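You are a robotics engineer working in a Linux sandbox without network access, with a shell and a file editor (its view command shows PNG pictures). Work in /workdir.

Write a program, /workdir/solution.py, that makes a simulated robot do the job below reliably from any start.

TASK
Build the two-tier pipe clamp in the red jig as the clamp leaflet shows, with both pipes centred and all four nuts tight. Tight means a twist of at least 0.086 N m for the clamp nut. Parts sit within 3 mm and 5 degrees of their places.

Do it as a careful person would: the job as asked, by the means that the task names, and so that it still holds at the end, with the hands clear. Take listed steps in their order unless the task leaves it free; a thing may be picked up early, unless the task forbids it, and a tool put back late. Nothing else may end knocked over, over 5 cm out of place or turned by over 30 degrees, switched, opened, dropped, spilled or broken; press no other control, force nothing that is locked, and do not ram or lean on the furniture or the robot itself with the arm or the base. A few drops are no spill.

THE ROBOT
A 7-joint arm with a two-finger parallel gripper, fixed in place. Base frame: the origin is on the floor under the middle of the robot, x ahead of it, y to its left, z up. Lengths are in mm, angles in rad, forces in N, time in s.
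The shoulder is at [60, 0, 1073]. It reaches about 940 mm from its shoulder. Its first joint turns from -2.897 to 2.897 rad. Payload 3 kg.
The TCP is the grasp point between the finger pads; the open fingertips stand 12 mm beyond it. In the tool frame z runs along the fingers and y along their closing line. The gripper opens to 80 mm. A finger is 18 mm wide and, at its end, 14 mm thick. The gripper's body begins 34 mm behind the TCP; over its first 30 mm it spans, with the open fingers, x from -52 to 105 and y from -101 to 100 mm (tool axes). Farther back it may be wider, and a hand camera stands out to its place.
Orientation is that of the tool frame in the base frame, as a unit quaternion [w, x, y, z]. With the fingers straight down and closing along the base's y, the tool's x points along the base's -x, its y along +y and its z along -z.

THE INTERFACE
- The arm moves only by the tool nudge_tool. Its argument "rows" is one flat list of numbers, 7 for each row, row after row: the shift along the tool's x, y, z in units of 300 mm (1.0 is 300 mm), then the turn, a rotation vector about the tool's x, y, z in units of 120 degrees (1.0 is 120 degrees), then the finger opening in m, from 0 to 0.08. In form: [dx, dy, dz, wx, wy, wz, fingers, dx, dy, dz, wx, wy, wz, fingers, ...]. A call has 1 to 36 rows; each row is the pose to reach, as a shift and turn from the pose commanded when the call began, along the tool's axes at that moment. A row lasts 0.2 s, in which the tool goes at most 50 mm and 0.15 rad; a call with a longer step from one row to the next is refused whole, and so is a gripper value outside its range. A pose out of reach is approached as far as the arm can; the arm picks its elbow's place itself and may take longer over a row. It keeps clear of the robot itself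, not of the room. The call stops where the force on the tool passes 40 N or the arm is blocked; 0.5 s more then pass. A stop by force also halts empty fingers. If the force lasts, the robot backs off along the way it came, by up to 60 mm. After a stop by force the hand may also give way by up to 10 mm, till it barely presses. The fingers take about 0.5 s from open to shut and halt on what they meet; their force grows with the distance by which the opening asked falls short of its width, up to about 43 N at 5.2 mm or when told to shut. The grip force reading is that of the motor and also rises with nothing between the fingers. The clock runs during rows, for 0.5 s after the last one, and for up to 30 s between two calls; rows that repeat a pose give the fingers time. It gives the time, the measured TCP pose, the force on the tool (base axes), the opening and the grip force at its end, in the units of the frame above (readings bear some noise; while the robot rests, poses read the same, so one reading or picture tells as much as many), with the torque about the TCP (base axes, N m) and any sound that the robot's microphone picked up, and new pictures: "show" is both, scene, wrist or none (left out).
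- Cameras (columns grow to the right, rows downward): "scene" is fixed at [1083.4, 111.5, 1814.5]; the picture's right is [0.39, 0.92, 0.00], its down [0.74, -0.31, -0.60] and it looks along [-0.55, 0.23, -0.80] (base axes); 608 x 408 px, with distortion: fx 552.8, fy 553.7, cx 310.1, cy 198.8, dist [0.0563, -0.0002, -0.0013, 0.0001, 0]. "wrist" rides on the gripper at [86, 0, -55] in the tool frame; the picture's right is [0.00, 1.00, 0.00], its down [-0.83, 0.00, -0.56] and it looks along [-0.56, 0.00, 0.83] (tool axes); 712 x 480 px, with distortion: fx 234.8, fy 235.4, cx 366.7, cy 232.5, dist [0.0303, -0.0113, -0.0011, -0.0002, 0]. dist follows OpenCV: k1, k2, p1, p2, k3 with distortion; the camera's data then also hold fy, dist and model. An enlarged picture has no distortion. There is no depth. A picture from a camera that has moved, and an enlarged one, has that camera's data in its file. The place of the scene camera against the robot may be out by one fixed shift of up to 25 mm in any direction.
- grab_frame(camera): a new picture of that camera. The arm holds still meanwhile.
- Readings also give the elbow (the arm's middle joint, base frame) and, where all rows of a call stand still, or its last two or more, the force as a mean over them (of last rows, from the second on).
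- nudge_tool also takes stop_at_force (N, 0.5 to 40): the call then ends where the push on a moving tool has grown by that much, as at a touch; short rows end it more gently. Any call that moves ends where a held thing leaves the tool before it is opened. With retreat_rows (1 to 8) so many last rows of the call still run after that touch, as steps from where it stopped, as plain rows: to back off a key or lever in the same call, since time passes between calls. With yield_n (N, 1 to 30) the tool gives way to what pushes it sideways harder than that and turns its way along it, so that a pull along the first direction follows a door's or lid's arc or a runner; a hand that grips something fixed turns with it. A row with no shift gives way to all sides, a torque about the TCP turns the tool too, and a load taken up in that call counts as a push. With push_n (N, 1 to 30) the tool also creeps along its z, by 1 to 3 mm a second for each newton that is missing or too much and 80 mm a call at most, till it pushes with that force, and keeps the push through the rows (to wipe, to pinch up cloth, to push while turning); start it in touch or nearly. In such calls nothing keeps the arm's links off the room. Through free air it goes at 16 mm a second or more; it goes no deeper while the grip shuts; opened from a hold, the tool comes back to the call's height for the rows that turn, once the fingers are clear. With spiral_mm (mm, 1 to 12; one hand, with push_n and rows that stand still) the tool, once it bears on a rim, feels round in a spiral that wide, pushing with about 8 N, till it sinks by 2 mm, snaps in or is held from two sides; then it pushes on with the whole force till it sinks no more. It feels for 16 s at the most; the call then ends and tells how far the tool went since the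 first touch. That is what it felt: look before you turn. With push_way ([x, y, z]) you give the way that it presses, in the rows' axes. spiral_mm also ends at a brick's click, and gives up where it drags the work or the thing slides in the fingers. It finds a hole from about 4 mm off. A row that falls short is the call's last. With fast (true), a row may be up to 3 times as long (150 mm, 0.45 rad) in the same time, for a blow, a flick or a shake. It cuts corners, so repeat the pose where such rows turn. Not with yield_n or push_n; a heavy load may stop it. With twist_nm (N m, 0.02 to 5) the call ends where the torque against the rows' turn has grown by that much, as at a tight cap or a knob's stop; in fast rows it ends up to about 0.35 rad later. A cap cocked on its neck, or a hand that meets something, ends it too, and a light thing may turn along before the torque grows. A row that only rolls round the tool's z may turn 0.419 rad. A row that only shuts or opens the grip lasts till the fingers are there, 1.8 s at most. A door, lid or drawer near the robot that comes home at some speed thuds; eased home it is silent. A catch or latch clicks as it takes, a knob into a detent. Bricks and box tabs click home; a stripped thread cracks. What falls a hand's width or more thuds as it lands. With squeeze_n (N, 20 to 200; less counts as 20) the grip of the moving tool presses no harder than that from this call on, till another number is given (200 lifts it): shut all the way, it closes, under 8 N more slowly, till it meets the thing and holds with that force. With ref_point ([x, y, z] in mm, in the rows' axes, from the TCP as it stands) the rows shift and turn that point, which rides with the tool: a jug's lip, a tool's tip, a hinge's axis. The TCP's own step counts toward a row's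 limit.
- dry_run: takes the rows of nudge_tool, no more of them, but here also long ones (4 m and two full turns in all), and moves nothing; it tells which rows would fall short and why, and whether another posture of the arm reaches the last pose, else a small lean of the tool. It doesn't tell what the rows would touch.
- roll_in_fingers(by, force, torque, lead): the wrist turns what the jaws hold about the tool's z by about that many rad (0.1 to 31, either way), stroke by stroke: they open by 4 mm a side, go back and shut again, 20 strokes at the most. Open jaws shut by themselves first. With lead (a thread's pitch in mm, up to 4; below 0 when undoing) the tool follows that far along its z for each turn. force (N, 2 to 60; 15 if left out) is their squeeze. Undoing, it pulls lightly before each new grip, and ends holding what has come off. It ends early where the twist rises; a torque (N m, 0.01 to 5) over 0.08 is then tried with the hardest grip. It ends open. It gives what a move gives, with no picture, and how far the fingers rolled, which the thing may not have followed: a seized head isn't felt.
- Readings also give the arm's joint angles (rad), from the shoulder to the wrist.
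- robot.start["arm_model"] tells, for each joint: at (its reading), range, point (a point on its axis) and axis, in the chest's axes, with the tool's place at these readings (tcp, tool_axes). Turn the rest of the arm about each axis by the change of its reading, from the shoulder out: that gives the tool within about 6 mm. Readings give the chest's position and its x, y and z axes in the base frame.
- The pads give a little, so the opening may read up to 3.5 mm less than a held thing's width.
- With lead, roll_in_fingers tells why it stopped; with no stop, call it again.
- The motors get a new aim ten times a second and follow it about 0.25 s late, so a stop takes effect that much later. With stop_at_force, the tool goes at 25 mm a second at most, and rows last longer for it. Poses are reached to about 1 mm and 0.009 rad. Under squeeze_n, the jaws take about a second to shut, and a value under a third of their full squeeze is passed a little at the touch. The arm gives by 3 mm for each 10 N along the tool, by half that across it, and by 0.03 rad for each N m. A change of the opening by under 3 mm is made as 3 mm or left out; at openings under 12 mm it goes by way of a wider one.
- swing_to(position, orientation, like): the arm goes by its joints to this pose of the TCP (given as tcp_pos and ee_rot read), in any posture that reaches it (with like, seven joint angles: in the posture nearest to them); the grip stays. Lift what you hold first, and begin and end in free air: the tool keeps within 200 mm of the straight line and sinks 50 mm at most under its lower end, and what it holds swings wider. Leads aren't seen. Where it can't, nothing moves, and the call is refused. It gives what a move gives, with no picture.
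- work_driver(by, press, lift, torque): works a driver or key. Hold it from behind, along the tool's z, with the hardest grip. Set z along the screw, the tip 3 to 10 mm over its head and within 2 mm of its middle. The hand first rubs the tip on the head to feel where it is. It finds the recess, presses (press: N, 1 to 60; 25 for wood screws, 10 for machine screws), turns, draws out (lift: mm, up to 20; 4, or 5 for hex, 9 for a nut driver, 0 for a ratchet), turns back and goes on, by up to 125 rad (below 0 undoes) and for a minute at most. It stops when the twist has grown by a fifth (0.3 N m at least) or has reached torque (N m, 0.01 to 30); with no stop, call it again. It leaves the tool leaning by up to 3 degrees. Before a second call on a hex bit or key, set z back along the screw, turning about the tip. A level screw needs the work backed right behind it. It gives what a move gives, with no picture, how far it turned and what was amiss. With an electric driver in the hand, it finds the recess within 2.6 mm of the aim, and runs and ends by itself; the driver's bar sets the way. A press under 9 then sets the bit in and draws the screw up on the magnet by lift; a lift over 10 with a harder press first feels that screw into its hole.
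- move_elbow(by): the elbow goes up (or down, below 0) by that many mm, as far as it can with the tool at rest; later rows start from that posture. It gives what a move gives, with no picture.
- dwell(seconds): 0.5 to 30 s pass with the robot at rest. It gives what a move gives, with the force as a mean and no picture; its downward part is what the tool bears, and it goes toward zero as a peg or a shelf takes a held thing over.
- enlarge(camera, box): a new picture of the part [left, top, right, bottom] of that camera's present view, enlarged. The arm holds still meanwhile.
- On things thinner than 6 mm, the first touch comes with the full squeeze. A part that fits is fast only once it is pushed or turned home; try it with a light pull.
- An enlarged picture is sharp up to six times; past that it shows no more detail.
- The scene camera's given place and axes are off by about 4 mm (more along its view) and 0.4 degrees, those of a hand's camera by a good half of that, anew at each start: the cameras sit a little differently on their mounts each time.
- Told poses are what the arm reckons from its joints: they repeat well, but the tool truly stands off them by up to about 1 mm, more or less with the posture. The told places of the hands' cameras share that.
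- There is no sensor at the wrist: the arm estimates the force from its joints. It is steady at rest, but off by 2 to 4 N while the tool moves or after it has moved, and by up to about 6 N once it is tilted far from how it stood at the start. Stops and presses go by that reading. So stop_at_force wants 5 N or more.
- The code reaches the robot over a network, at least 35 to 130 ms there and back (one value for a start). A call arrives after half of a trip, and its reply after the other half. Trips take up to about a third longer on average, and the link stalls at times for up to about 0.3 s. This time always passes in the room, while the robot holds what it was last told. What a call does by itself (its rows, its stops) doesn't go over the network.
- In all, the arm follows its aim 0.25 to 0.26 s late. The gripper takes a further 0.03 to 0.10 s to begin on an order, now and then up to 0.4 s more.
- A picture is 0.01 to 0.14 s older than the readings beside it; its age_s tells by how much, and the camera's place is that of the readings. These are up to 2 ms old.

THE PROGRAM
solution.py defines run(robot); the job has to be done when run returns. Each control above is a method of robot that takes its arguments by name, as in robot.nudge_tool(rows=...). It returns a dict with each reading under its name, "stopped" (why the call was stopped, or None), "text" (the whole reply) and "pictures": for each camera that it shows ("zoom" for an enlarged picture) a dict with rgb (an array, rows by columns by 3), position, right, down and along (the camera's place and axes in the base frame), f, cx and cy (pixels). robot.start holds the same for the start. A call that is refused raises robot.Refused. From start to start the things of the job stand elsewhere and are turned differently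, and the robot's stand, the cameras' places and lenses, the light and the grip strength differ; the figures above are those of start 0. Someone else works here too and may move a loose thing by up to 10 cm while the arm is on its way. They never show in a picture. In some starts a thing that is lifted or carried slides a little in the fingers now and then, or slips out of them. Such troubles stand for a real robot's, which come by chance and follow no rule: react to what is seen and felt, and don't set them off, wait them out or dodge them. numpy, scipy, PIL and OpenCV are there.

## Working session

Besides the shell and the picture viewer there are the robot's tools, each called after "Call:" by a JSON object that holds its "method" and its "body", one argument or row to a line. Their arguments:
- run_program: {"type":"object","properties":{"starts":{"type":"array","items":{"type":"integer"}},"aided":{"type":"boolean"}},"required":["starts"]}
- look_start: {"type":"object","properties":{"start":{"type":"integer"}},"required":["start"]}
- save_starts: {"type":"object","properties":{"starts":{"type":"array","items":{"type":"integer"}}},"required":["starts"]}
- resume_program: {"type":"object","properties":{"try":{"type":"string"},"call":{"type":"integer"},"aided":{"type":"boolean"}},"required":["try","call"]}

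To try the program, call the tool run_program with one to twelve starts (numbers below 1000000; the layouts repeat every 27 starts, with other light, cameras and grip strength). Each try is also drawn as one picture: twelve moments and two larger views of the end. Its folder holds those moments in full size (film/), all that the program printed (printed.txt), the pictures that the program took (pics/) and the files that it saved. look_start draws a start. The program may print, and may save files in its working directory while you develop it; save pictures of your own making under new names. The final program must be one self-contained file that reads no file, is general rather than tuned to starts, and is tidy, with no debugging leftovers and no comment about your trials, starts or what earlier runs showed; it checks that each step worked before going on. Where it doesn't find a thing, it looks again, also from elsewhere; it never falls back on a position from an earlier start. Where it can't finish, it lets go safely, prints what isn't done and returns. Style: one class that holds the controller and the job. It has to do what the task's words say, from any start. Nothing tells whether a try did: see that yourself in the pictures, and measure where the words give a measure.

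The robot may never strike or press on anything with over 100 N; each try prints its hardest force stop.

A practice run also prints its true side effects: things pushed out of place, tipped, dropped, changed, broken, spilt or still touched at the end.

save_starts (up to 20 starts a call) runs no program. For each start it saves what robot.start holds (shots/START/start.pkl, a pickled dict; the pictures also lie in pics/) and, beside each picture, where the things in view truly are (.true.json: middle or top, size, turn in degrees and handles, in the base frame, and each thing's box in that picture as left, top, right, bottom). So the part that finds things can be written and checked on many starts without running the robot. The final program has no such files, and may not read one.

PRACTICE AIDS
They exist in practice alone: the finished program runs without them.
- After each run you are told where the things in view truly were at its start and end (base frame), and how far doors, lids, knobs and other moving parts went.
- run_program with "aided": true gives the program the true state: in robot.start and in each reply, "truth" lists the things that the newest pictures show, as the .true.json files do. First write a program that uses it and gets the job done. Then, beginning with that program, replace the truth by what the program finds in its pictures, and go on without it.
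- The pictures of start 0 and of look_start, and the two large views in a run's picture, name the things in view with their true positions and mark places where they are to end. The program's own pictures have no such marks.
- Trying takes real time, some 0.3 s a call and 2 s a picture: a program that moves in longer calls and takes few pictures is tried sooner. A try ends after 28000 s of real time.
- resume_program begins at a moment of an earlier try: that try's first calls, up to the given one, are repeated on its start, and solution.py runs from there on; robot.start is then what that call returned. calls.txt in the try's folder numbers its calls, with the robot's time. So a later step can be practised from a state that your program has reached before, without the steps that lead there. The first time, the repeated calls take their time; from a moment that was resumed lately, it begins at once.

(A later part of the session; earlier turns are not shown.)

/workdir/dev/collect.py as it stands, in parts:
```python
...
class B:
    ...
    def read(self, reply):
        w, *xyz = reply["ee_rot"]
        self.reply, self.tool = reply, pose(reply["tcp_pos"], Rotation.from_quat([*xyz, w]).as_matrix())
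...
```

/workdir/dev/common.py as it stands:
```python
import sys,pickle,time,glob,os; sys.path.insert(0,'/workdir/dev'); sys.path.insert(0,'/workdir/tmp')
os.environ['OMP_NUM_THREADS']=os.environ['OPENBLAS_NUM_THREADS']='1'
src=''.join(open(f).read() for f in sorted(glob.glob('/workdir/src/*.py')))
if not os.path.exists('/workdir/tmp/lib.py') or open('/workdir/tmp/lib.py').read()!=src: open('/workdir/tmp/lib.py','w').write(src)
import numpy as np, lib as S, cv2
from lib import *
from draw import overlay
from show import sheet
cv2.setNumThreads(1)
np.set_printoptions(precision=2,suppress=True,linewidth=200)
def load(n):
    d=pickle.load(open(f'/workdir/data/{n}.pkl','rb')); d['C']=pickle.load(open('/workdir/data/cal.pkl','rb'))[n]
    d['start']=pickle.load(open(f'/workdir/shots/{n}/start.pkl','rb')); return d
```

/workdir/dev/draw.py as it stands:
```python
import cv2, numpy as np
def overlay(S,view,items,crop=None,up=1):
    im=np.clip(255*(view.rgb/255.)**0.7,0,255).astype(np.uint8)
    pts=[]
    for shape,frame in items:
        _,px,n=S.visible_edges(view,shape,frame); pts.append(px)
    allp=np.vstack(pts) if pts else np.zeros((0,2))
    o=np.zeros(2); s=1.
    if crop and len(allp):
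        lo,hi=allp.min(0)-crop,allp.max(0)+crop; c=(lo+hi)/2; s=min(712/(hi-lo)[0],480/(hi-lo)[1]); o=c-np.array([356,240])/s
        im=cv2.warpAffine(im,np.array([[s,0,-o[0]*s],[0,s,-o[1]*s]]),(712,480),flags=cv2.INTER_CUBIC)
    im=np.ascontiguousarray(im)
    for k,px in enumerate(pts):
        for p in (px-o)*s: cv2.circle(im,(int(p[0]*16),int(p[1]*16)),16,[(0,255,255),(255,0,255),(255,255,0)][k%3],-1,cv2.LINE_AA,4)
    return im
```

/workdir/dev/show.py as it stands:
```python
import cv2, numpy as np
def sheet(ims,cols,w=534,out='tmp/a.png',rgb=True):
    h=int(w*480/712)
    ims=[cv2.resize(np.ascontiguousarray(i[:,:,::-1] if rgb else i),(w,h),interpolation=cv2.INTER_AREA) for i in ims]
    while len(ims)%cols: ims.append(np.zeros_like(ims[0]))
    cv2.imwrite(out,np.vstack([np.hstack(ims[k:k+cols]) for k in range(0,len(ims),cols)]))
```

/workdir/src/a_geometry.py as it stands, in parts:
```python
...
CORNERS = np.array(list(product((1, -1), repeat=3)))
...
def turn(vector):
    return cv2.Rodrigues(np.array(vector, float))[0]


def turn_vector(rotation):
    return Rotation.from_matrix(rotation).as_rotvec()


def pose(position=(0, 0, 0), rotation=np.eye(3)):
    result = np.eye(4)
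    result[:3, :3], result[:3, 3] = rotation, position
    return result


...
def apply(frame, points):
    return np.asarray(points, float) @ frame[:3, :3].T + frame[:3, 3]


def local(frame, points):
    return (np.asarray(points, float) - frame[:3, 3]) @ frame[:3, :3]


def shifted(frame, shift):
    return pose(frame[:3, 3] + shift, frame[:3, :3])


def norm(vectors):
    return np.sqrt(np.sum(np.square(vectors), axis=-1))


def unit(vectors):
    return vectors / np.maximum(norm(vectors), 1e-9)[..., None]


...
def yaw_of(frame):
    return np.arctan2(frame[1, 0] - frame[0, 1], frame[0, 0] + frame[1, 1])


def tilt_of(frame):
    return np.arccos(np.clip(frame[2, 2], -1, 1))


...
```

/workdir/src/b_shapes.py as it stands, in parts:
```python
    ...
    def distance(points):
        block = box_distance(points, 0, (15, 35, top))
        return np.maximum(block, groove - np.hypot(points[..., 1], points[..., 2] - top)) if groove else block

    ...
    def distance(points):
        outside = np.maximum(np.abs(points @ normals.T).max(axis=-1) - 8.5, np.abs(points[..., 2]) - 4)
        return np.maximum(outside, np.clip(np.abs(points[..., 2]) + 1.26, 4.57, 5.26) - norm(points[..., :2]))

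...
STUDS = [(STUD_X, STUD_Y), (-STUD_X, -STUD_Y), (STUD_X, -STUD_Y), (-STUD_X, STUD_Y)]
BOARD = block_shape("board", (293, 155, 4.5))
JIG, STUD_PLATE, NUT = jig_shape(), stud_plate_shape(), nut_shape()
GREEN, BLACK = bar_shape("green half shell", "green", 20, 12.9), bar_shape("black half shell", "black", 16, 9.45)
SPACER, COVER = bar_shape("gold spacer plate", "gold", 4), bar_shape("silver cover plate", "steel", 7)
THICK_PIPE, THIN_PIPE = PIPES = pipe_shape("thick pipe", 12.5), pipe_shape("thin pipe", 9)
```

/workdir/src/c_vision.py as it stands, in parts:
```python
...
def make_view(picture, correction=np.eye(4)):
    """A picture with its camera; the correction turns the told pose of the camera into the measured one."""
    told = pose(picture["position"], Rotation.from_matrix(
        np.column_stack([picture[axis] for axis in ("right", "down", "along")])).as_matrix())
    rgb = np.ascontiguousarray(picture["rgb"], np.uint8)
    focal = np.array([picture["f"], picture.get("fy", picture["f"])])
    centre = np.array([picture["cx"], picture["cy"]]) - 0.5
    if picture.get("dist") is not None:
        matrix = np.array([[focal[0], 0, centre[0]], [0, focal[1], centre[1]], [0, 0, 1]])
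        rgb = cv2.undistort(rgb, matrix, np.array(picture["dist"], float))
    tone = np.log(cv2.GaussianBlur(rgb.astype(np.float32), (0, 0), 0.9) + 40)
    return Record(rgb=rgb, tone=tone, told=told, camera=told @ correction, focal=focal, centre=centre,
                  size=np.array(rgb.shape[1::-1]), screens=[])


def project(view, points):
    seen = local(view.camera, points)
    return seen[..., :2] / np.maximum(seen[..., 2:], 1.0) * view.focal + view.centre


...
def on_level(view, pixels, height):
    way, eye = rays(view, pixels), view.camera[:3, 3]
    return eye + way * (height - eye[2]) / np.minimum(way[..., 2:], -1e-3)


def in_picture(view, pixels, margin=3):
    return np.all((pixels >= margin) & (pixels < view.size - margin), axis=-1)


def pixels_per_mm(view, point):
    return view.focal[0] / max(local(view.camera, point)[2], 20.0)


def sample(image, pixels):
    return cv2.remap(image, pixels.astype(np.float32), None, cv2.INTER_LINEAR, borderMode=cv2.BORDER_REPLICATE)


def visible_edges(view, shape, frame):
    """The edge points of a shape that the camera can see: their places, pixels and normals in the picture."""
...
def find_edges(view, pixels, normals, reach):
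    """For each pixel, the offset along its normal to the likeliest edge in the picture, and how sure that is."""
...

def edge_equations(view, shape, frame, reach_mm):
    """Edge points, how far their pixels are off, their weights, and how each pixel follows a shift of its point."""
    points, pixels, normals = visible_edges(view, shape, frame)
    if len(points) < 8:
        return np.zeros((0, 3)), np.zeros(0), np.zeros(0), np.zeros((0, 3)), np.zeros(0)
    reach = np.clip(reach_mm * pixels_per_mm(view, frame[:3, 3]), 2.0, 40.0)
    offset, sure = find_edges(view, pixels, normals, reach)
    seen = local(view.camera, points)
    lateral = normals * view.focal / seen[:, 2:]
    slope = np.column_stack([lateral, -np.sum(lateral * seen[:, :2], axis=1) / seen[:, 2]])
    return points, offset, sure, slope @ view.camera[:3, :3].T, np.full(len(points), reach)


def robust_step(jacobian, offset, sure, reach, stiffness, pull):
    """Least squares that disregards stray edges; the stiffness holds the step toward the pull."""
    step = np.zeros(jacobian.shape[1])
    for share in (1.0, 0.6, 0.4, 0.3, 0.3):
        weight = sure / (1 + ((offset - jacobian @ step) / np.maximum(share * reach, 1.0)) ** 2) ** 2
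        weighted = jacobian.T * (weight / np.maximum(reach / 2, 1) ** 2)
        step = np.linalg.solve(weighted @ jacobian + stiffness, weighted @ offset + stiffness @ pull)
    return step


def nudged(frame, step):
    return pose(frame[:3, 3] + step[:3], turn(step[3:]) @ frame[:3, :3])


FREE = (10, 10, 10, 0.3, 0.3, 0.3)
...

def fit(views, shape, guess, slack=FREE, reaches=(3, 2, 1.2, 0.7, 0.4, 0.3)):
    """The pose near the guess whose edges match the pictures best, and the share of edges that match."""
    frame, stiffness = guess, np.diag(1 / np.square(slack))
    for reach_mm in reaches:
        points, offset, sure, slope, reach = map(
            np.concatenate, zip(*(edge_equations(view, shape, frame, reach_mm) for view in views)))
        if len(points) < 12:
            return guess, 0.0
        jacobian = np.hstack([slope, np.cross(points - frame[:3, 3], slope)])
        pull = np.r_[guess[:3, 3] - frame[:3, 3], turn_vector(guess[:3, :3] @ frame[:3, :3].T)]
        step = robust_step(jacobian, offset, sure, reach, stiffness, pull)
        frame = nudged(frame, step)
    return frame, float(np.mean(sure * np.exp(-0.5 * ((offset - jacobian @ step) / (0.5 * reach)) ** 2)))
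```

View /workdir/tmp/a.png

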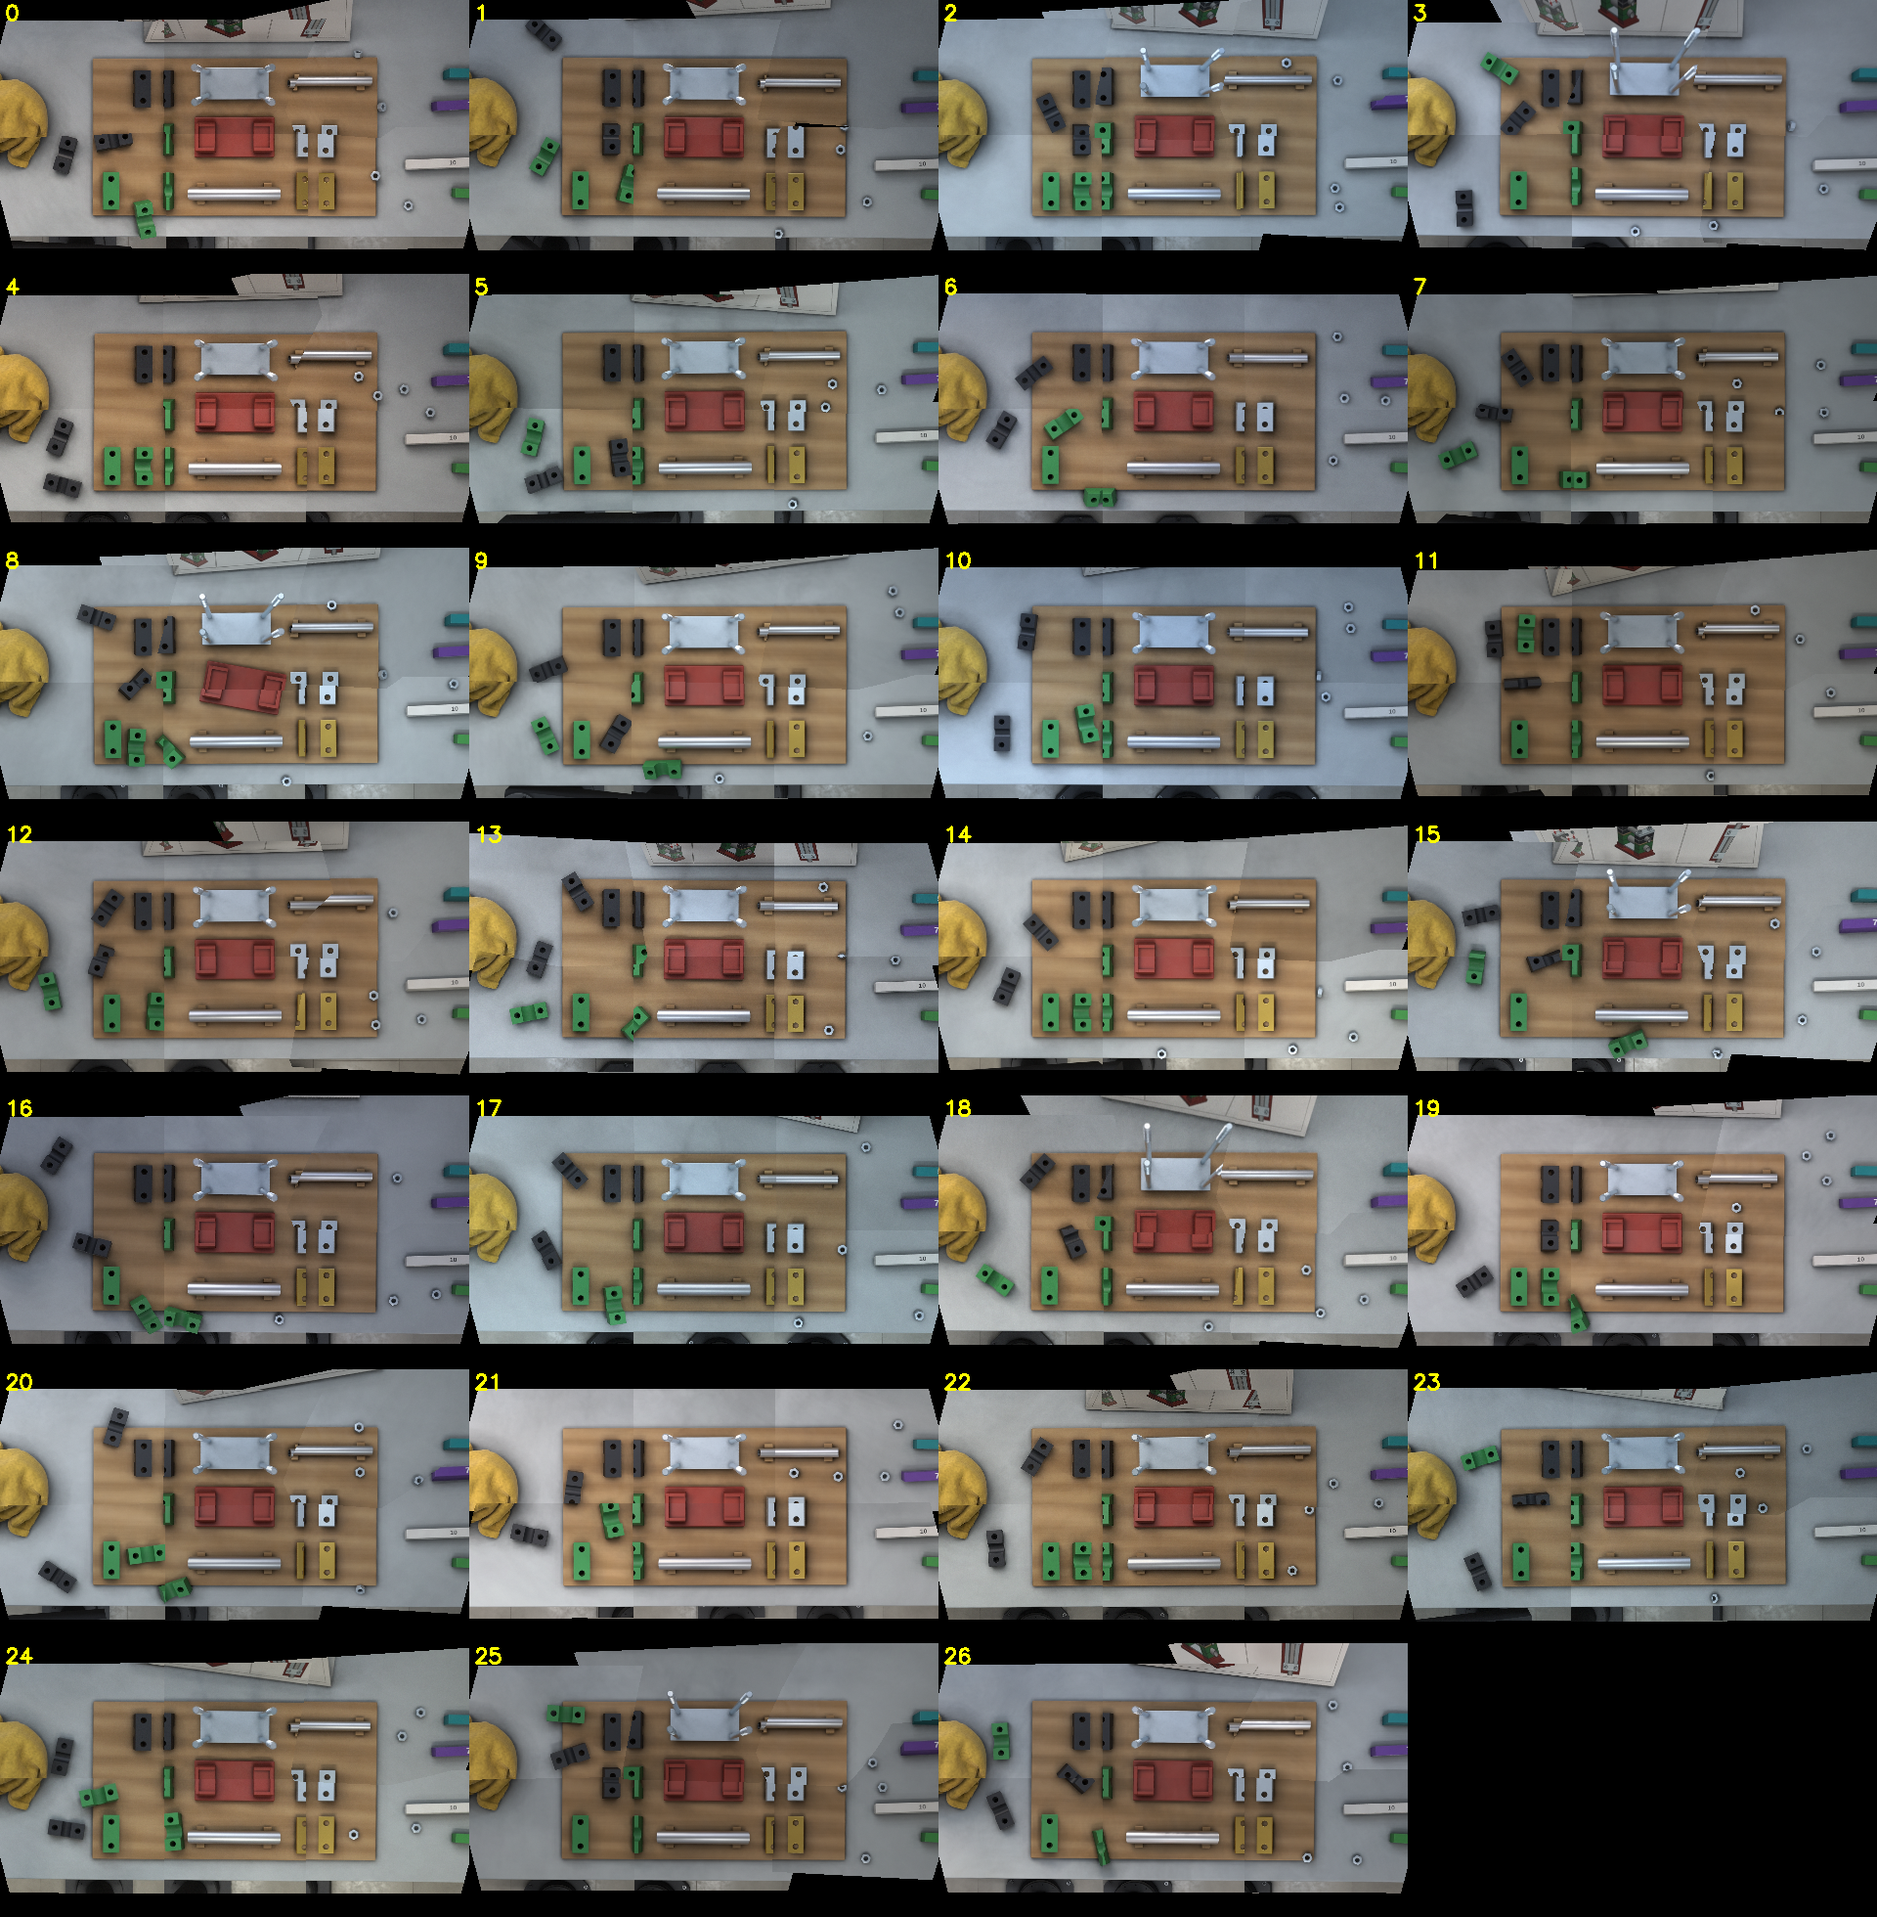

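```bash
cd /workdir && sed -i 's/(293, 155, 4.5)/(290, 150, 4.5)/' src/b_shapes.py && cat > src/d_search.py <<'E'
# ---------------------------------------------------------------- finding things in a picture

def tints(rgb):
    """How reddish and how yellowish colours are, whatever their brightness."""
    tone = np.log(np.asarray(rgb, np.float32) + 8)
    return tone[..., :2] - tone[..., 1:]


def has_colour(rgb, colour):
    low, high = TINT_RANGES[colour]
    return np.all((tints(rgb) > low) & (tints(rgb) < high), axis=-1)


TINT_RANGES = {"red": ((0.33, -0.25), (2, 0.17)), "wood": ((0.06, 0.15), (0.42, 0.45)),
               "gold": ((-0.1, 0.42), (0.4, 1.5)), "green": ((-2, 0.1), (-0.2, 1.5)),
               "black": ((-0.2, -0.22), (0.12, 0.13)), "steel": ((-0.2, -0.22), (0.12, 0.13))}


def colour_of(view, shape, frame):
    """The usual colour of the part's inside, seen through its surface."""
    inside = np.stack(np.meshgrid(*(np.linspace(-h, h, 15) * 0.96 for h in shape.half)), axis=-1).reshape(-1, 3)
    pixels = project(view, apply(frame, inside[shape.distance(inside) < -0.8]))
    pixels = pixels[in_picture(view, pixels)]
    return np.median(sample(view.rgb, pixels[None])[0], axis=0) if len(pixels) else np.zeros(3)


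def looks_like(view, shape, frame):
    colour = colour_of(view, shape, frame)
    shade = colour.mean() / view.light
    return has_colour(colour, shape.colour) and {"black": shade < 0.85, "steel": shade > 0.7}.get(shape.colour, True)


def level_grid(low, high, cell, height):
    x, y = np.meshgrid(*(np.arange(a, b, cell) for a, b in zip(low[:2], high[:2])))
    return np.stack([x, y, np.full_like(x, height)], axis=-1)


def edge_field(tone):
    """The direction of the edge at each pixel, as a doubled angle; its length nears 1 at a clear edge."""
    dx, dy = (cv2.Sobel(tone, cv2.CV_32F, *order, scale=1 / 8) for order in ((1, 0), (0, 1)))
    xx, yy, xy = ((a * b).mean(axis=-1) for a, b in ((dx, dx), (dy, dy), (dx, dy)))
    return np.dstack([xx - yy, 2 * xy]) / (xx + yy + 0.025 ** 2)[..., None]


def outline_matches(view, shape, lie, ground, most):
    """The poses in which a shape that lies like this on the ground matches the picture's edges best."""
    rise = np.abs(lie[2]) @ shape.half
    face = shape.face if lie[2, 2] > 0.9 else rise
    above = Record(camera=pose(Z * 400, np.diag([1, -1, -1])), focal=np.ones(2), centre=9, size=18, screens=[])
    points, _, normals = visible_edges(above, shape, pose(rotation=lie))
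    on_face = np.abs(points[:, 2] - face) < 13
    points, angles = points[on_face], -np.arctan2(*normals[on_face].T[::-1])

    coarse = int(np.ceil(shape.half.max() / 25))
    cell, height = 0.75 * coarse, ground + rise + face
    seen = on_level(view, CORNERS[::2, :2].clip(0) * view.size, height)
    below = view.camera[:3, 3]
    grid = level_grid(np.maximum(seen.min(axis=0), below - 450), np.minimum(seen.max(axis=0), below + 450), 0.75, height)
    if min(grid.shape[:2]) < 20:
        return []
    pixels = project(view, grid)
    field = edge_field(sample(view.tone, pixels)) * in_picture(view, pixels)[..., None]
    field, grid = cv2.GaussianBlur(field, (0, 0), 0.5 * coarse)[::coarse, ::coarse], grid[::coarse, ::coarse]
    rim = int(norm(points[:, :2]).max() / cell) + 2
    field = np.pad(field, ((rim, rim), (rim, rim), (0, 0)))

    yaws = np.linspace(0, shape.period, int(shape.period * rim / 2.4) + 1, endpoint=False)
    scores = []
    for yaw in yaws:
        stencil = np.zeros((2 * rim + 1, 2 * rim + 1, 2), np.float32)
        columns, rows, _ = np.rint(points @ turn(Z * yaw).T / cell + rim).astype(int).T
        np.add.at(stencil, (rows, columns), np.column_stack([np.cos(2 * (angles + yaw)), np.sin(2 * (angles + yaw))]))
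        scores.append(cv2.matchTemplate(field, stencil / len(points), cv2.TM_CCORR))
    best = np.max(scores, axis=0)
    peaks = np.argwhere((best == ndimage.maximum_filter(best, 15)) & (best > 0.15))
    peaks = sorted(map(tuple, peaks), key=lambda peak: -best[peak])[:most]
    return [pose(grid[peak] - Z * face, turn(Z * yaws[np.argmax([score[peak] for score in scores])]) @ lie)
            for peak in peaks]


def upright(shape, frame, up=Z):
    """Of the poses in which a part looks the same, the one whose z is nearest to up."""
    if shape in PIPES:
        return frame @ pose(rotation=turn(X * np.arctan2(-up @ frame[:3, 1], up @ frame[:3, 2])))
    return frame if shape.sided or frame[:3, 2] @ up > 0 else frame @ pose(rotation=OVERTURNED)


OVERTURNED, ON_SIDE = turn(Y * np.pi), turn(Y * np.pi / 2)
GOOD_FIT, FAIR_FIT = 0.68, 0.5


def settle(view, shape, guess):
    """Fits a part from a rough guess: it may lie the other way up, higher or lower, or lean on something."""
    reaches = np.array((3, 2, 1.2, 0.8)) * (0.6 if shape is NUT else 1)
    sight = unit(view.camera[:3, 3] - guess[:3, 3])
    lies = [guess] + [guess @ pose(rotation=OVERTURNED)] * (shape in (GREEN, BLACK))
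    level = [shifted(lie, sight * rise) for lie in lies for rise in (0, -10, 10)]
    leaning = [nudged(lie, np.r_[0, 0, 0, turn(Z * (yaw_of(guess) + k * np.pi / 4)) @ X * lean])
               for lie in lies for lean in ((0.4, 0.8) if shape is NUT else (0.3,)) for k in range(8)]
    best = guess, 0.0
    for guesses in (level, leaning):
        rough = sorted((fit([view], shape, start, reaches=reaches) for start in guesses), key=lambda found: -found[1])
        best = max([best] + [fit([view], shape, frame, reaches=reaches / 2) for frame, _ in rough[:2]],
                   key=lambda found: found[1])
        if not 0.3 < best[1] < GOOD_FIT:
            break
    return upright(shape, best[0]), best[1]


E
python3 - <<'E'
s=open('/workdir/src/c_vision.py').read()
s=s.replace("size=np.array(rgb.shape[1::-1]), screens=[])","size=np.array(rgb.shape[1::-1]), light=np.percentile(rgb[::8, ::8].mean(axis=-1), 60), screens=[])")
open('/workdir/src/c_vision.py','w').write(s)
E
cat > dev/det1.py <<'E'
import sys; sys.path.insert(0,'dev')
from common import *
from multiprocessing import Pool
SH=[JIG,STUD_PLATE,GREEN,SPACER,BLACK,COVER,THICK_PIPE,THIN_PIPE,NUT]
def one(n):
    d=load(n); vs=[make_view(p,d['C']) for p in d['tiles']]; out=[]; T=[0,0]
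    for si,sh in enumerate(SH):
        for vi,v in enumerate(vs):
            t=time.process_time(); c=outline_matches(v,sh,np.eye(3),749 if sh is not NUT else 744,12); T[0]+=time.process_time()-t; t=time.process_time()
            for k,g in enumerate(c):
                if not looks_like(v,sh,g): continue
                f,q=settle(v,sh,g)
                share=in_picture(v,project(v,apply(f,sh.edges[:,:3]))).mean()
                out.append((si,vi,k,f,q,share,colour_of(v,sh,f),v.light))
            T[1]+=time.process_time()-t
    return out,T
if __name__=='__main__':
    ns=eval(sys.argv[1]); R=Pool(2).map(one,ns); pickle.dump(dict(zip(ns,R)),open('tmp/det.pkl','wb'))
    for n,(out,T) in zip(ns,R):
        print(n,len(out),np.round(T,1))
        if len(ns)<3:
          B=load(n)['board']
          for si in range(9): print(SH[si].name,' '.join('%d.%d(%d,%d,%d)t%d q%.2f s%.1f;'%(o[1],o[2],*local(B,o[3][:3,3]),np.degrees(tilt_of(o[3])),o[4],o[5]) for o in out if o[0]==si and o[4]>.45),'| weak',sum(o[0]==si and o[4]<=.45 for o in out))
E
python3 dev/det1.py [0,15]
```

```text
0 147 [10.8  8.6]
jig 1.0(0,5,9)t7 q0.59 s0.5; 4.0(0,-3,10)t6 q0.61 s0.6; | weak 3
stud plate 1.0(-1,110,57)t0 q0.70 s1.0; 1.11(-50,221,47)t1 q0.60 s0.4; 2.4(449,100,53)t17 q0.59 s0.5; 2.7(483,102,43)t14 q0.73 s0.4; 2.10(169,223,40)t2 q0.52 s0.6; 2.11(92,228,42)t4 q0.62 s0.3; | weak 12
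green half shell 0.2(-135,-5,7)t179 q0.92 s0.5; 4.0(-136,-109,9)t0 q0.93 s1.0; 4.4(-136,-4,8)t179 q0.91 s0.7; 5.0(-256,-109,10)t175 q0.90 s1.0; 5.2(-136,-108,9)t0 q0.95 s1.0; 5.4(-136,-3,8)t179 q0.93 s0.7; 5.5(-190,-164,7)t12 q0.88 s1.0; 5.11(-181,-208,0)t171 q0.54 s0.7; | weak 1
gold spacer plate 3.0(194,-109,10)t0 q0.80 s1.0; 3.1(134,-109,10)t1 q0.92 s1.0; 4.1(133,-109,10)t0 q0.87 s1.0; | weak 1
black half shell 0.0(-136,100,6)t179 q0.95 s1.0; 0.1(-196,100,6)t179 q0.95 s1.0; 1.0(-136,100,7)t179 q0.94 s1.0; 3.8(185,-210,16)t161 q0.51 s0.7; 5.0(-251,-10,7)t1 q0.90 s1.0; 5.2(-345,-36,-2)t1 q0.88 s1.0; 5.9(-334,10,-8)t164 q0.59 s0.6; 5.10(-294,-19,6)t174 q0.49 s1.0; | weak 6
silver cover plate 0.3(-159,172,13)t30 q0.52 s0.9; 0.6(-153,206,-6)t5 q0.50 s0.9; 1.1(133,-8,11)t0 q0.95 s0.4; 1.2(-98,175,-2)t14 q0.49 s1.0; 1.4(-58,172,19)t34 q0.56 s1.0; 1.5(-37,176,-2)t19 q0.46 s1.0; 1.6(-112,172,17)t33 q0.51 s1.0; 1.7(-8,172,18)t33 q0.55 s1.0; 1.9(-133,172,17)t32 q0.50 s1.0; 1.10(100,172,22)t12 q0.50 s1.0; 1.11(17,174,3)t15 q0.51 s1.0; 2.1(94,181,-12)t25 q0.47 s1.0; 2.2(198,185,-20)t21 q0.49 s1.0; 2.3(136,179,-9)t19 q0.48 s1.0; 2.4(178,180,-9)t20 q0.48 s1.0; 2.5(164,181,-11)t27 q0.50 s1.0; 2.9(221,227,-2)t8 q0.47 s1.0; 3.2(193,-9,10)t4 q0.89 s0.7; 3.3(134,-10,12)t2 q0.95 s0.7; 3.4(193,-26,10)t4 q0.45 s1.0; 3.7(380,-54,5)t18 q0.47 s1.0; 3.9(417,-52,-2)t23 q0.46 s1.0; 4.1(133,-9,11)t2 q0.94 s0.7; 4.2(193,-9,11)t2 q0.95 s0.7; | weak 0
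thick pipe 0.5(-105,199,14)t17 q0.65 s0.5; 1.0(111,174,13)t9 q0.54 s1.0; 1.1(46,172,25)t3 q0.56 s1.0; 1.2(-58,172,21)t0 q0.73 s1.0; 1.3(0,172,21)t2 q0.72 s1.0; 1.4(-95,168,34)t12 q0.65 s0.5; 1.6(-90,200,12)t1 q0.47 s1.0; 1.11(187,107,18)t6 q0.62 s0.5; 2.0(187,105,6)t6 q0.50 s1.0; 2.1(148,157,36)t0 q0.90 s0.5; 2.7(296,82,16)t17 q0.46 s0.5; 3.0(433,-50,5)t10 q0.69 s0.5; 3.10(260,-210,8)t1 q0.73 s0.8; 3.11(233,-207,17)t8 q0.70 s0.7; 4.0(4,-118,0)t10 q0.63 s1.0; | weak 12
thin pipe 0.3(-105,200,5)t5 q0.61 s0.5; 1.2(189,110,8)t2 q0.84 s0.5; 1.4(-77,197,8)t16 q0.54 s1.0; 1.6(152,110,7)t11 q0.81 s0.5; 1.7(-20,196,13)t16 q0.51 s1.0; 1.9(10,200,8)t4 q0.50 s1.0; 2.0(189,110,7)t1 q0.90 s1.0; 2.1(147,187,20)t4 q0.63 s1.0; 2.6(293,77,15)t11 q0.49 s0.5; 2.7(377,61,-3)t16 q0.51 s1.0; 2.8(132,285,10)t9 q0.66 s0.5; 3.0(423,-59,32)t0 q0.84 s0.5; 3.1(384,-55,0)t4 q0.64 s1.0; 3.7(281,-211,-6)t6 q0.51 s1.0; 3.9(404,-206,10)t13 q0.48 s0.5; 4.0(-1,-115,12)t4 q0.76 s1.0; 4.8(71,-204,13)t3 q0.59 s1.0; 4.10(117,-208,3)t14 q0.49 s0.5; 5.9(-124,-165,9)t13 q0.56 s0.5; 5.10(-196,-197,35)t36 q0.56 s0.5; | weak 5
nut 1.4(160,212,0)t25 q0.60 s1.0; 1.8(-91,145,-46)t4 q0.52 s1.0; 1.11(81,67,-39)t16 q0.50 s1.0; 2.0(297,61,-2)t33 q0.75 s1.0; 2.10(268,105,15)t55 q0.50 s1.0; 2.11(140,209,-7)t54 q0.53 s1.0; 3.0(287,-79,4)t1 q0.76 s1.0; 3.1(354,-139,-9)t9 q0.79 s1.0; 3.5(433,-55,14)t48 q0.62 s1.0; | weak 12
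15 146 [11.6  8.2]
jig 1.0(-1,5,9)t15 q0.55 s0.5; 4.0(-1,-1,9)t6 q0.78 s0.6; | weak 4
stud plate 1.2(0,110,58)t0 q0.77 s1.0; 1.6(-49,217,42)t15 q0.53 s0.6; 1.11(-116,223,43)t4 q0.54 s0.5; 2.9(164,209,50)t9 q0.69 s0.5; 2.10(102,204,58)t8 q0.89 s0.2; 2.11(127,216,42)t9 q0.65 s0.4; | weak 14
green half shell 0.3(-135,-4,8)t178 q0.90 s0.5; 4.2(-27,-170,6)t14 q0.90 s1.0; 4.4(-136,-3,10)t178 q0.91 s0.7; 5.0(-256,-108,10)t176 q0.87 s1.0; 5.1(-339,-17,0)t0 q0.83 s0.9; 5.3(-136,-4,8)t179 q0.89 s0.7; 5.4(-340,-39,-1)t7 q0.46 s1.0; | weak 3
gold spacer plate 3.2(193,-109,10)t0 q0.83 s1.0; 3.3(134,-109,11)t0 q0.96 s1.0; 4.0(132,-110,8)t0 q0.84 s1.0; | weak 1
black half shell 0.0(-329,89,-2)t0 q0.89 s1.0; 0.1(-135,100,7)t179 q0.94 s1.0; 0.2(-195,100,7)t179 q0.94 s1.0; 0.3(-347,86,0)t2 q0.46 s1.0; 0.7(-203,0,14)t149 q0.63 s0.5; 1.0(-135,101,8)t179 q0.94 s1.0; 1.1(-196,101,7)t179 q0.90 s0.6; 4.8(-209,2,-13)t168 q0.50 s0.7; 5.1(-202,-3,6)t0 q0.87 s0.9; | weak 3
silver cover plate 1.1(-91,181,-14)t32 q0.61 s1.0; 1.3(131,-8,13)t2 q0.91 s0.5; 1.4(166,229,-2)t31 q0.60 s1.0; 1.6(-44,175,-5)t14 q0.49 s1.0; 1.8(-107,177,-3)t17 q0.55 s1.0; 1.9(-133,180,-10)t25 q0.55 s1.0; 2.0(193,-9,14)t2 q0.91 s0.5; 2.7(132,-9,8)t9 q0.84 s0.4; 3.0(192,-8,7)t4 q0.84 s1.0; 3.1(134,-9,12)t1 q0.83 s1.0; 3.7(386,-50,-14)t14 q0.62 s1.0; 3.9(411,-55,11)t14 q0.55 s1.0; 3.11(453,-56,17)t17 q0.55 s1.0; 4.1(132,-10,11)t3 q0.92 s0.7; 4.3(193,-10,9)t4 q0.93 s0.7; | weak 6
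thick pipe 0.2(-303,81,23)t24 q0.49 s0.5; 0.4(-303,25,45)t15 q0.60 s0.5; 0.5(-303,-6,8)t19 q0.55 s0.5; 0.7(-101,202,6)t13 q0.59 s0.5; 1.0(-79,167,19)t2 q0.68 s1.0; 1.1(-9,168,14)t14 q0.70 s1.0; 1.2(30,171,4)t11 q0.71 s1.0; 1.3(-127,166,21)t2 q0.52 s1.0; 1.4(70,167,17)t6 q0.59 s1.0; 1.5(130,167,14)t15 q0.62 s0.5; 1.6(155,114,5)t16 q0.65 s0.5; 1.7(191,114,0)t0 q0.68 s0.5; 1.9(179,251,21)t10 q0.64 s0.5; 1.10(-27,93,12)t18 q0.50 s1.0; 2.0(190,107,5)t7 q0.63 s1.0; 2.1(149,178,-7)t13 q0.56 s1.0; 2.5(435,89,19)t20 q0.58 s0.9; 3.0(431,-52,7)t3 q0.79 s0.5; 3.9(198,-167,32)t12 q0.53 s0.5; 4.0(-2,-114,10)t0 q0.91 s1.0; 4.5(-110,-166,24)t4 q0.47 s0.5; 5.0(-304,-78,17)t21 q0.50 s0.5; 5.3(-195,-168,13)t11 q0.47 s0.5; | weak 11
thin pipe 0.4(-101,196,6)t11 q0.58 s0.5; 0.6(-300,-4,2)t22 q0.49 s0.5; 1.0(143,168,13)t12 q0.69 s1.0; 1.1(111,169,9)t1 q0.53 s1.0; 1.2(49,164,26)t1 q0.53 s1.0; 1.3(187,110,7)t3 q0.72 s0.5; 1.4(156,111,4)t16 q0.76 s0.5; 1.5(-3,165,22)t23 q0.57 s1.0; 1.9(201,276,5)t31 q0.61 s0.5; 2.0(189,110,8)t0 q0.88 s1.0; 2.1(166,159,17)t15 q0.81 s1.0; 2.5(290,70,18)t1 q0.45 s0.6; 3.0(434,-55,5)t11 q0.91 s0.5; 4.0(1,-115,-1)t4 q0.68 s1.0; 5.7(-390,-187,6)t10 q0.45 s0.5; | weak 3
nut 1.0(-64,170,12)t19 q0.48 s1.0; 1.6(79,164,23)t7 q0.54 s1.0; 1.7(-69,107,-29)t12 q0.53 s1.0; 1.9(170,252,-2)t27 q0.55 s1.0; 1.10(184,221,-35)t24 q0.59 s1.0; 2.0(268,70,-3)t19 q0.68 s1.0; 2.1(351,11,-3)t1 q0.58 s1.0; 3.0(326,-124,-7)t5 q0.79 s1.0; 3.1(265,68,2)t3 q0.71 s1.0; 3.2(359,21,-26)t20 q0.80 s1.0; 3.10(433,-57,15)t56 q0.64 s1.0; 4.0(152,-194,-8)t4 q0.68 s1.0; | weak 9
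```

```bash
cd /workdir && python3 - <<'E'
s=open('src/c_vision.py').read()
old=s[s.index('def fit('):]
new='''def edge_field(tone):
    """The direction of the edge at each pixel, as a doubled angle; its length nears 1 at a clear edge."""
    dx, dy = (cv2.Sobel(tone, cv2.CV_32F, *order, scale=1 / 8) for order in ((1, 0), (0, 1)))
    xx, yy, xy = ((a * b).mean(axis=-1) for a, b in ((dx, dx), (dy, dy), (dx, dy)))
    return np.dstack([xx - yy, 2 * xy]) / (xx + yy + 0.015 ** 2)[..., None]


def likeness(view, shape, frame):
    """The share of a shape's edges that the picture bears out, with much weight on their worst direction."""
    _, pixels, normals = visible_edges(view, shape, frame)
    if len(pixels) < 12:
        return 0.0
    reach = max(2.0, 0.5 * pixels_per_mm(view, frame[:3, 3]))
    offset, sure = find_edges(view, pixels, normals, reach)
    found = unit(sample(view.field, (pixels + offset[:, None] * normals)[None])[0])
    nx, ny = normals.T
    parallel = np.maximum(found[:, 0] * (nx * nx - ny * ny) + found[:, 1] * 2 * nx * ny, 0) ** 2
    match = sure * parallel * np.exp(-0.5 * (offset / (0.6 * reach)) ** 2)
    worst = linalg.eigvalsh((normals.T * match) @ normals, normals.T @ normals + 0.5 * np.eye(2))[0]
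    return float(np.sqrt(max(worst, 0) * match.mean()))


def fit(view, shape, guess, slack=FREE, reaches=(3, 2, 1.2, 0.7, 0.4, 0.3)):
    """The pose near the guess whose edges match the picture best, and its likeness."""
    frame, stiffness = guess, np.diag(1 / np.square(slack))
    for reach_mm in reaches:
        points, pixels, normals = visible_edges(view, shape, frame)
        if len(points) < 12:
            return guess, 0.0
        reach = np.clip(reach_mm * pixels_per_mm(view, frame[:3, 3]), 2.0, 40.0)
        offset, sure = find_edges(view, pixels, normals, reach)
        seen = local(view.camera, points)
        lateral = normals * view.focal / seen[:, 2:]
        slope = np.column_stack([lateral, -np.sum(lateral * seen[:, :2], axis=1) / seen[:, 2]]) @ view.camera[:3, :3].T
        jacobian = np.hstack([slope, np.cross(points - frame[:3, 3], slope)])
        pull = np.r_[guess[:3, 3] - frame[:3, 3], turn_vector(guess[:3, :3] @ frame[:3, :3].T)]
        frame = nudged(frame, robust_step(jacobian, offset, sure, reach, stiffness, pull))
    return frame, likeness(view, shape, frame)


def best_fit(view, shape, guesses, **options):
    return max((fit(view, shape, guess, **options) for guess in guesses), key=lambda found: found[1])


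'''
s=s.replace(old,new)
s=s[:s.index('def edge_equations')]+s[s.index('def robust_step'):]
s=s.replace("tone=tone, told","tone=tone, field=edge_field(tone), told").replace("np.maximum(share * reach, 1.0)","max(share * reach, 1.0)").replace("np.maximum(reach / 2, 1) ** 2","(reach / 2) ** 2")
open('src/c_vision.py','w').write(s)
s=open('src/d_search.py').read()
s=s[:s.index('def edge_field')]+s[s.index('def outline_matches'):]
s=s.replace("fit([view]","fit(view").replace("(best > 0.15)","(best > 0.2)").replace("0.3 < best[1] < GOOD_FIT","0.15 < best[1] < GOOD_FIT")
s=s.replace("            for peak in peaks]","            for peak in peaks], [best[p] for p in peaks]")
open('src/d_search.py','w').write(s)
s=open('dev/det1.py').read()
s=s.replace("c=outline_matches","c,sc=outline_matches").replace("v.light))","v.light,sc[k]))").replace("        for vi,v in","        if sh is JIG: continue\n        for vi,v in").replace("        print(n,len(out),np.round(T,1))\n","")
open('dev/det1.py','w').write(s)
E
cat > dev/det2.py <<'E'
import sys; sys.path.insert(0,'dev')
from common import *
SH=[JIG,STUD_PLATE,GREEN,SPACER,BLACK,COVER,THICK_PIPE,THIN_PIPE,NUT]
R=pickle.load(open('tmp/det.pkl','rb')); st={i:([],[]) for i in range(9)}; crops=[]
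for n,(out,T) in R.items():
    d=load(n); vs=None
    for si in range(1,8):
        sh=SH[si]; tr=[t for t in d['things'] if t['name'][:4]==sh.name[:4]]; os_=[o for o in out if o[0]==si]
        for t in tr:
            m=[o for o in os_ if norm(o[3][:3,3]-t['centre'])<7]
            if not m: print('miss',n,sh.name,local(d['board'],t['centre'])); continue
            o=max(m,key=lambda o:o[4]*min(1,o[5]+.2)); st[si][0].append([o[4],max(x[8] for x in m),min(x[2] for x in m),o[6].mean()/o[7],*tints(o[6]),norm(o[3][:3,3]-t['centre'])])
        st[si][1].extend([(round(o[4],2),round(o[5],1),n,*local(d['board'],o[3][:3,3]).astype(int).tolist(),int(np.degrees(tilt_of(o[3])))) for o in os_ if all(norm(o[3][:3,3]-t['centre'])>40 for t in tr)])
    nuts=[]
    for o in sorted([o for o in out if o[0]==8],key=lambda o:-o[4]):
        if all(norm((o[3]-p[3])[:2,3])>17 for p in nuts): nuts.append(o)
    print(n,' '.join('%.2f/%d/t%d'%(o[4],o[2],np.degrees(tilt_of(o[3]))) for o in nuts[:6]),end=' || ')
    for o in nuts[:5]:
        v=make_view(d['tiles'][o[1]],d['C']); c=cv2.resize(overlay(S,v,[(NUT,o[3])],8)[:,116:596],(120,120),interpolation=cv2.INTER_AREA); cv2.putText(c,'%d %.2f'%(n,o[4]),(2,12),0,.4,(255,255,0)); crops.append(c)
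    crops+=[crops[0]*0]*(-len(crops)%5)
for si in range(1,8):
    a=np.array(st[si][0]); print('\n',SH[si].name,'min',a.min(0),'max',a.max(0),'\n  false',[tuple(map(float,x)) for x in sorted(st[si][1])[::-1][:4]])
crops+=[crops[0]*0]*(-len(crops)%15)
cv2.imwrite('tmp/a.png',np.vstack([np.hstack(crops[k:k+15]) for k in range(0,len(crops),15)])[:,:,::-1])
E
time python3 dev/det1.py "list(range(27))" && python3 dev/det2.py
```

```text
multiprocessing.pool.RemoteTraceback: 
"""
Traceback (most recent call last):
  File "/workdir/dev/det1.py", line 13, in one
    f,q=settle(v,sh,g)
        ~~~~~~^^^^^^^^
  File "/workdir/tmp/lib.py", line 460, in settle
    rough = sorted((fit(view, shape, start, reaches=reaches) for start in guesses), key=lambda found: -found[1])
  File "/workdir/tmp/lib.py", line 460, in <genexpr>
    rough = sorted((fit(view, shape, start, reaches=reaches) for start in guesses), key=lambda found: -found[1])
                    ~~~^^^^^^^^^^^^^^^^^^^^^^^^^^^^^^^^^^^^^
  File "/workdir/tmp/lib.py", line 359, in fit
    return frame, likeness(view, shape, frame)
                  ~~~~~~~~^^^^^^^^^^^^^^^^^^^^
  File "/workdir/tmp/lib.py", line 340, in likeness
    worst = linalg.eigvalsh((normals.T * match) @ normals, normals.T @ normals + 0.5 * np.eye(2))[0]
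            ^^^^^^
NameError: name 'linalg' is not defined
"""

The above exception was the direct cause of the following exception:

Traceback (most recent call last):
  File "/workdir/dev/det1.py", line 19, in <module>
    ns=eval(sys.argv[1]); R=Pool(2).map(one,ns); pickle.dump(dict(zip(ns,R)),open('tmp/det.pkl','wb'))
                            ~~~~~~~~~~~^^^^^^^^
NameError: name 'linalg' is not defined

real	0m1.741s
user	0m2.526s
sys	0m0.234s
```

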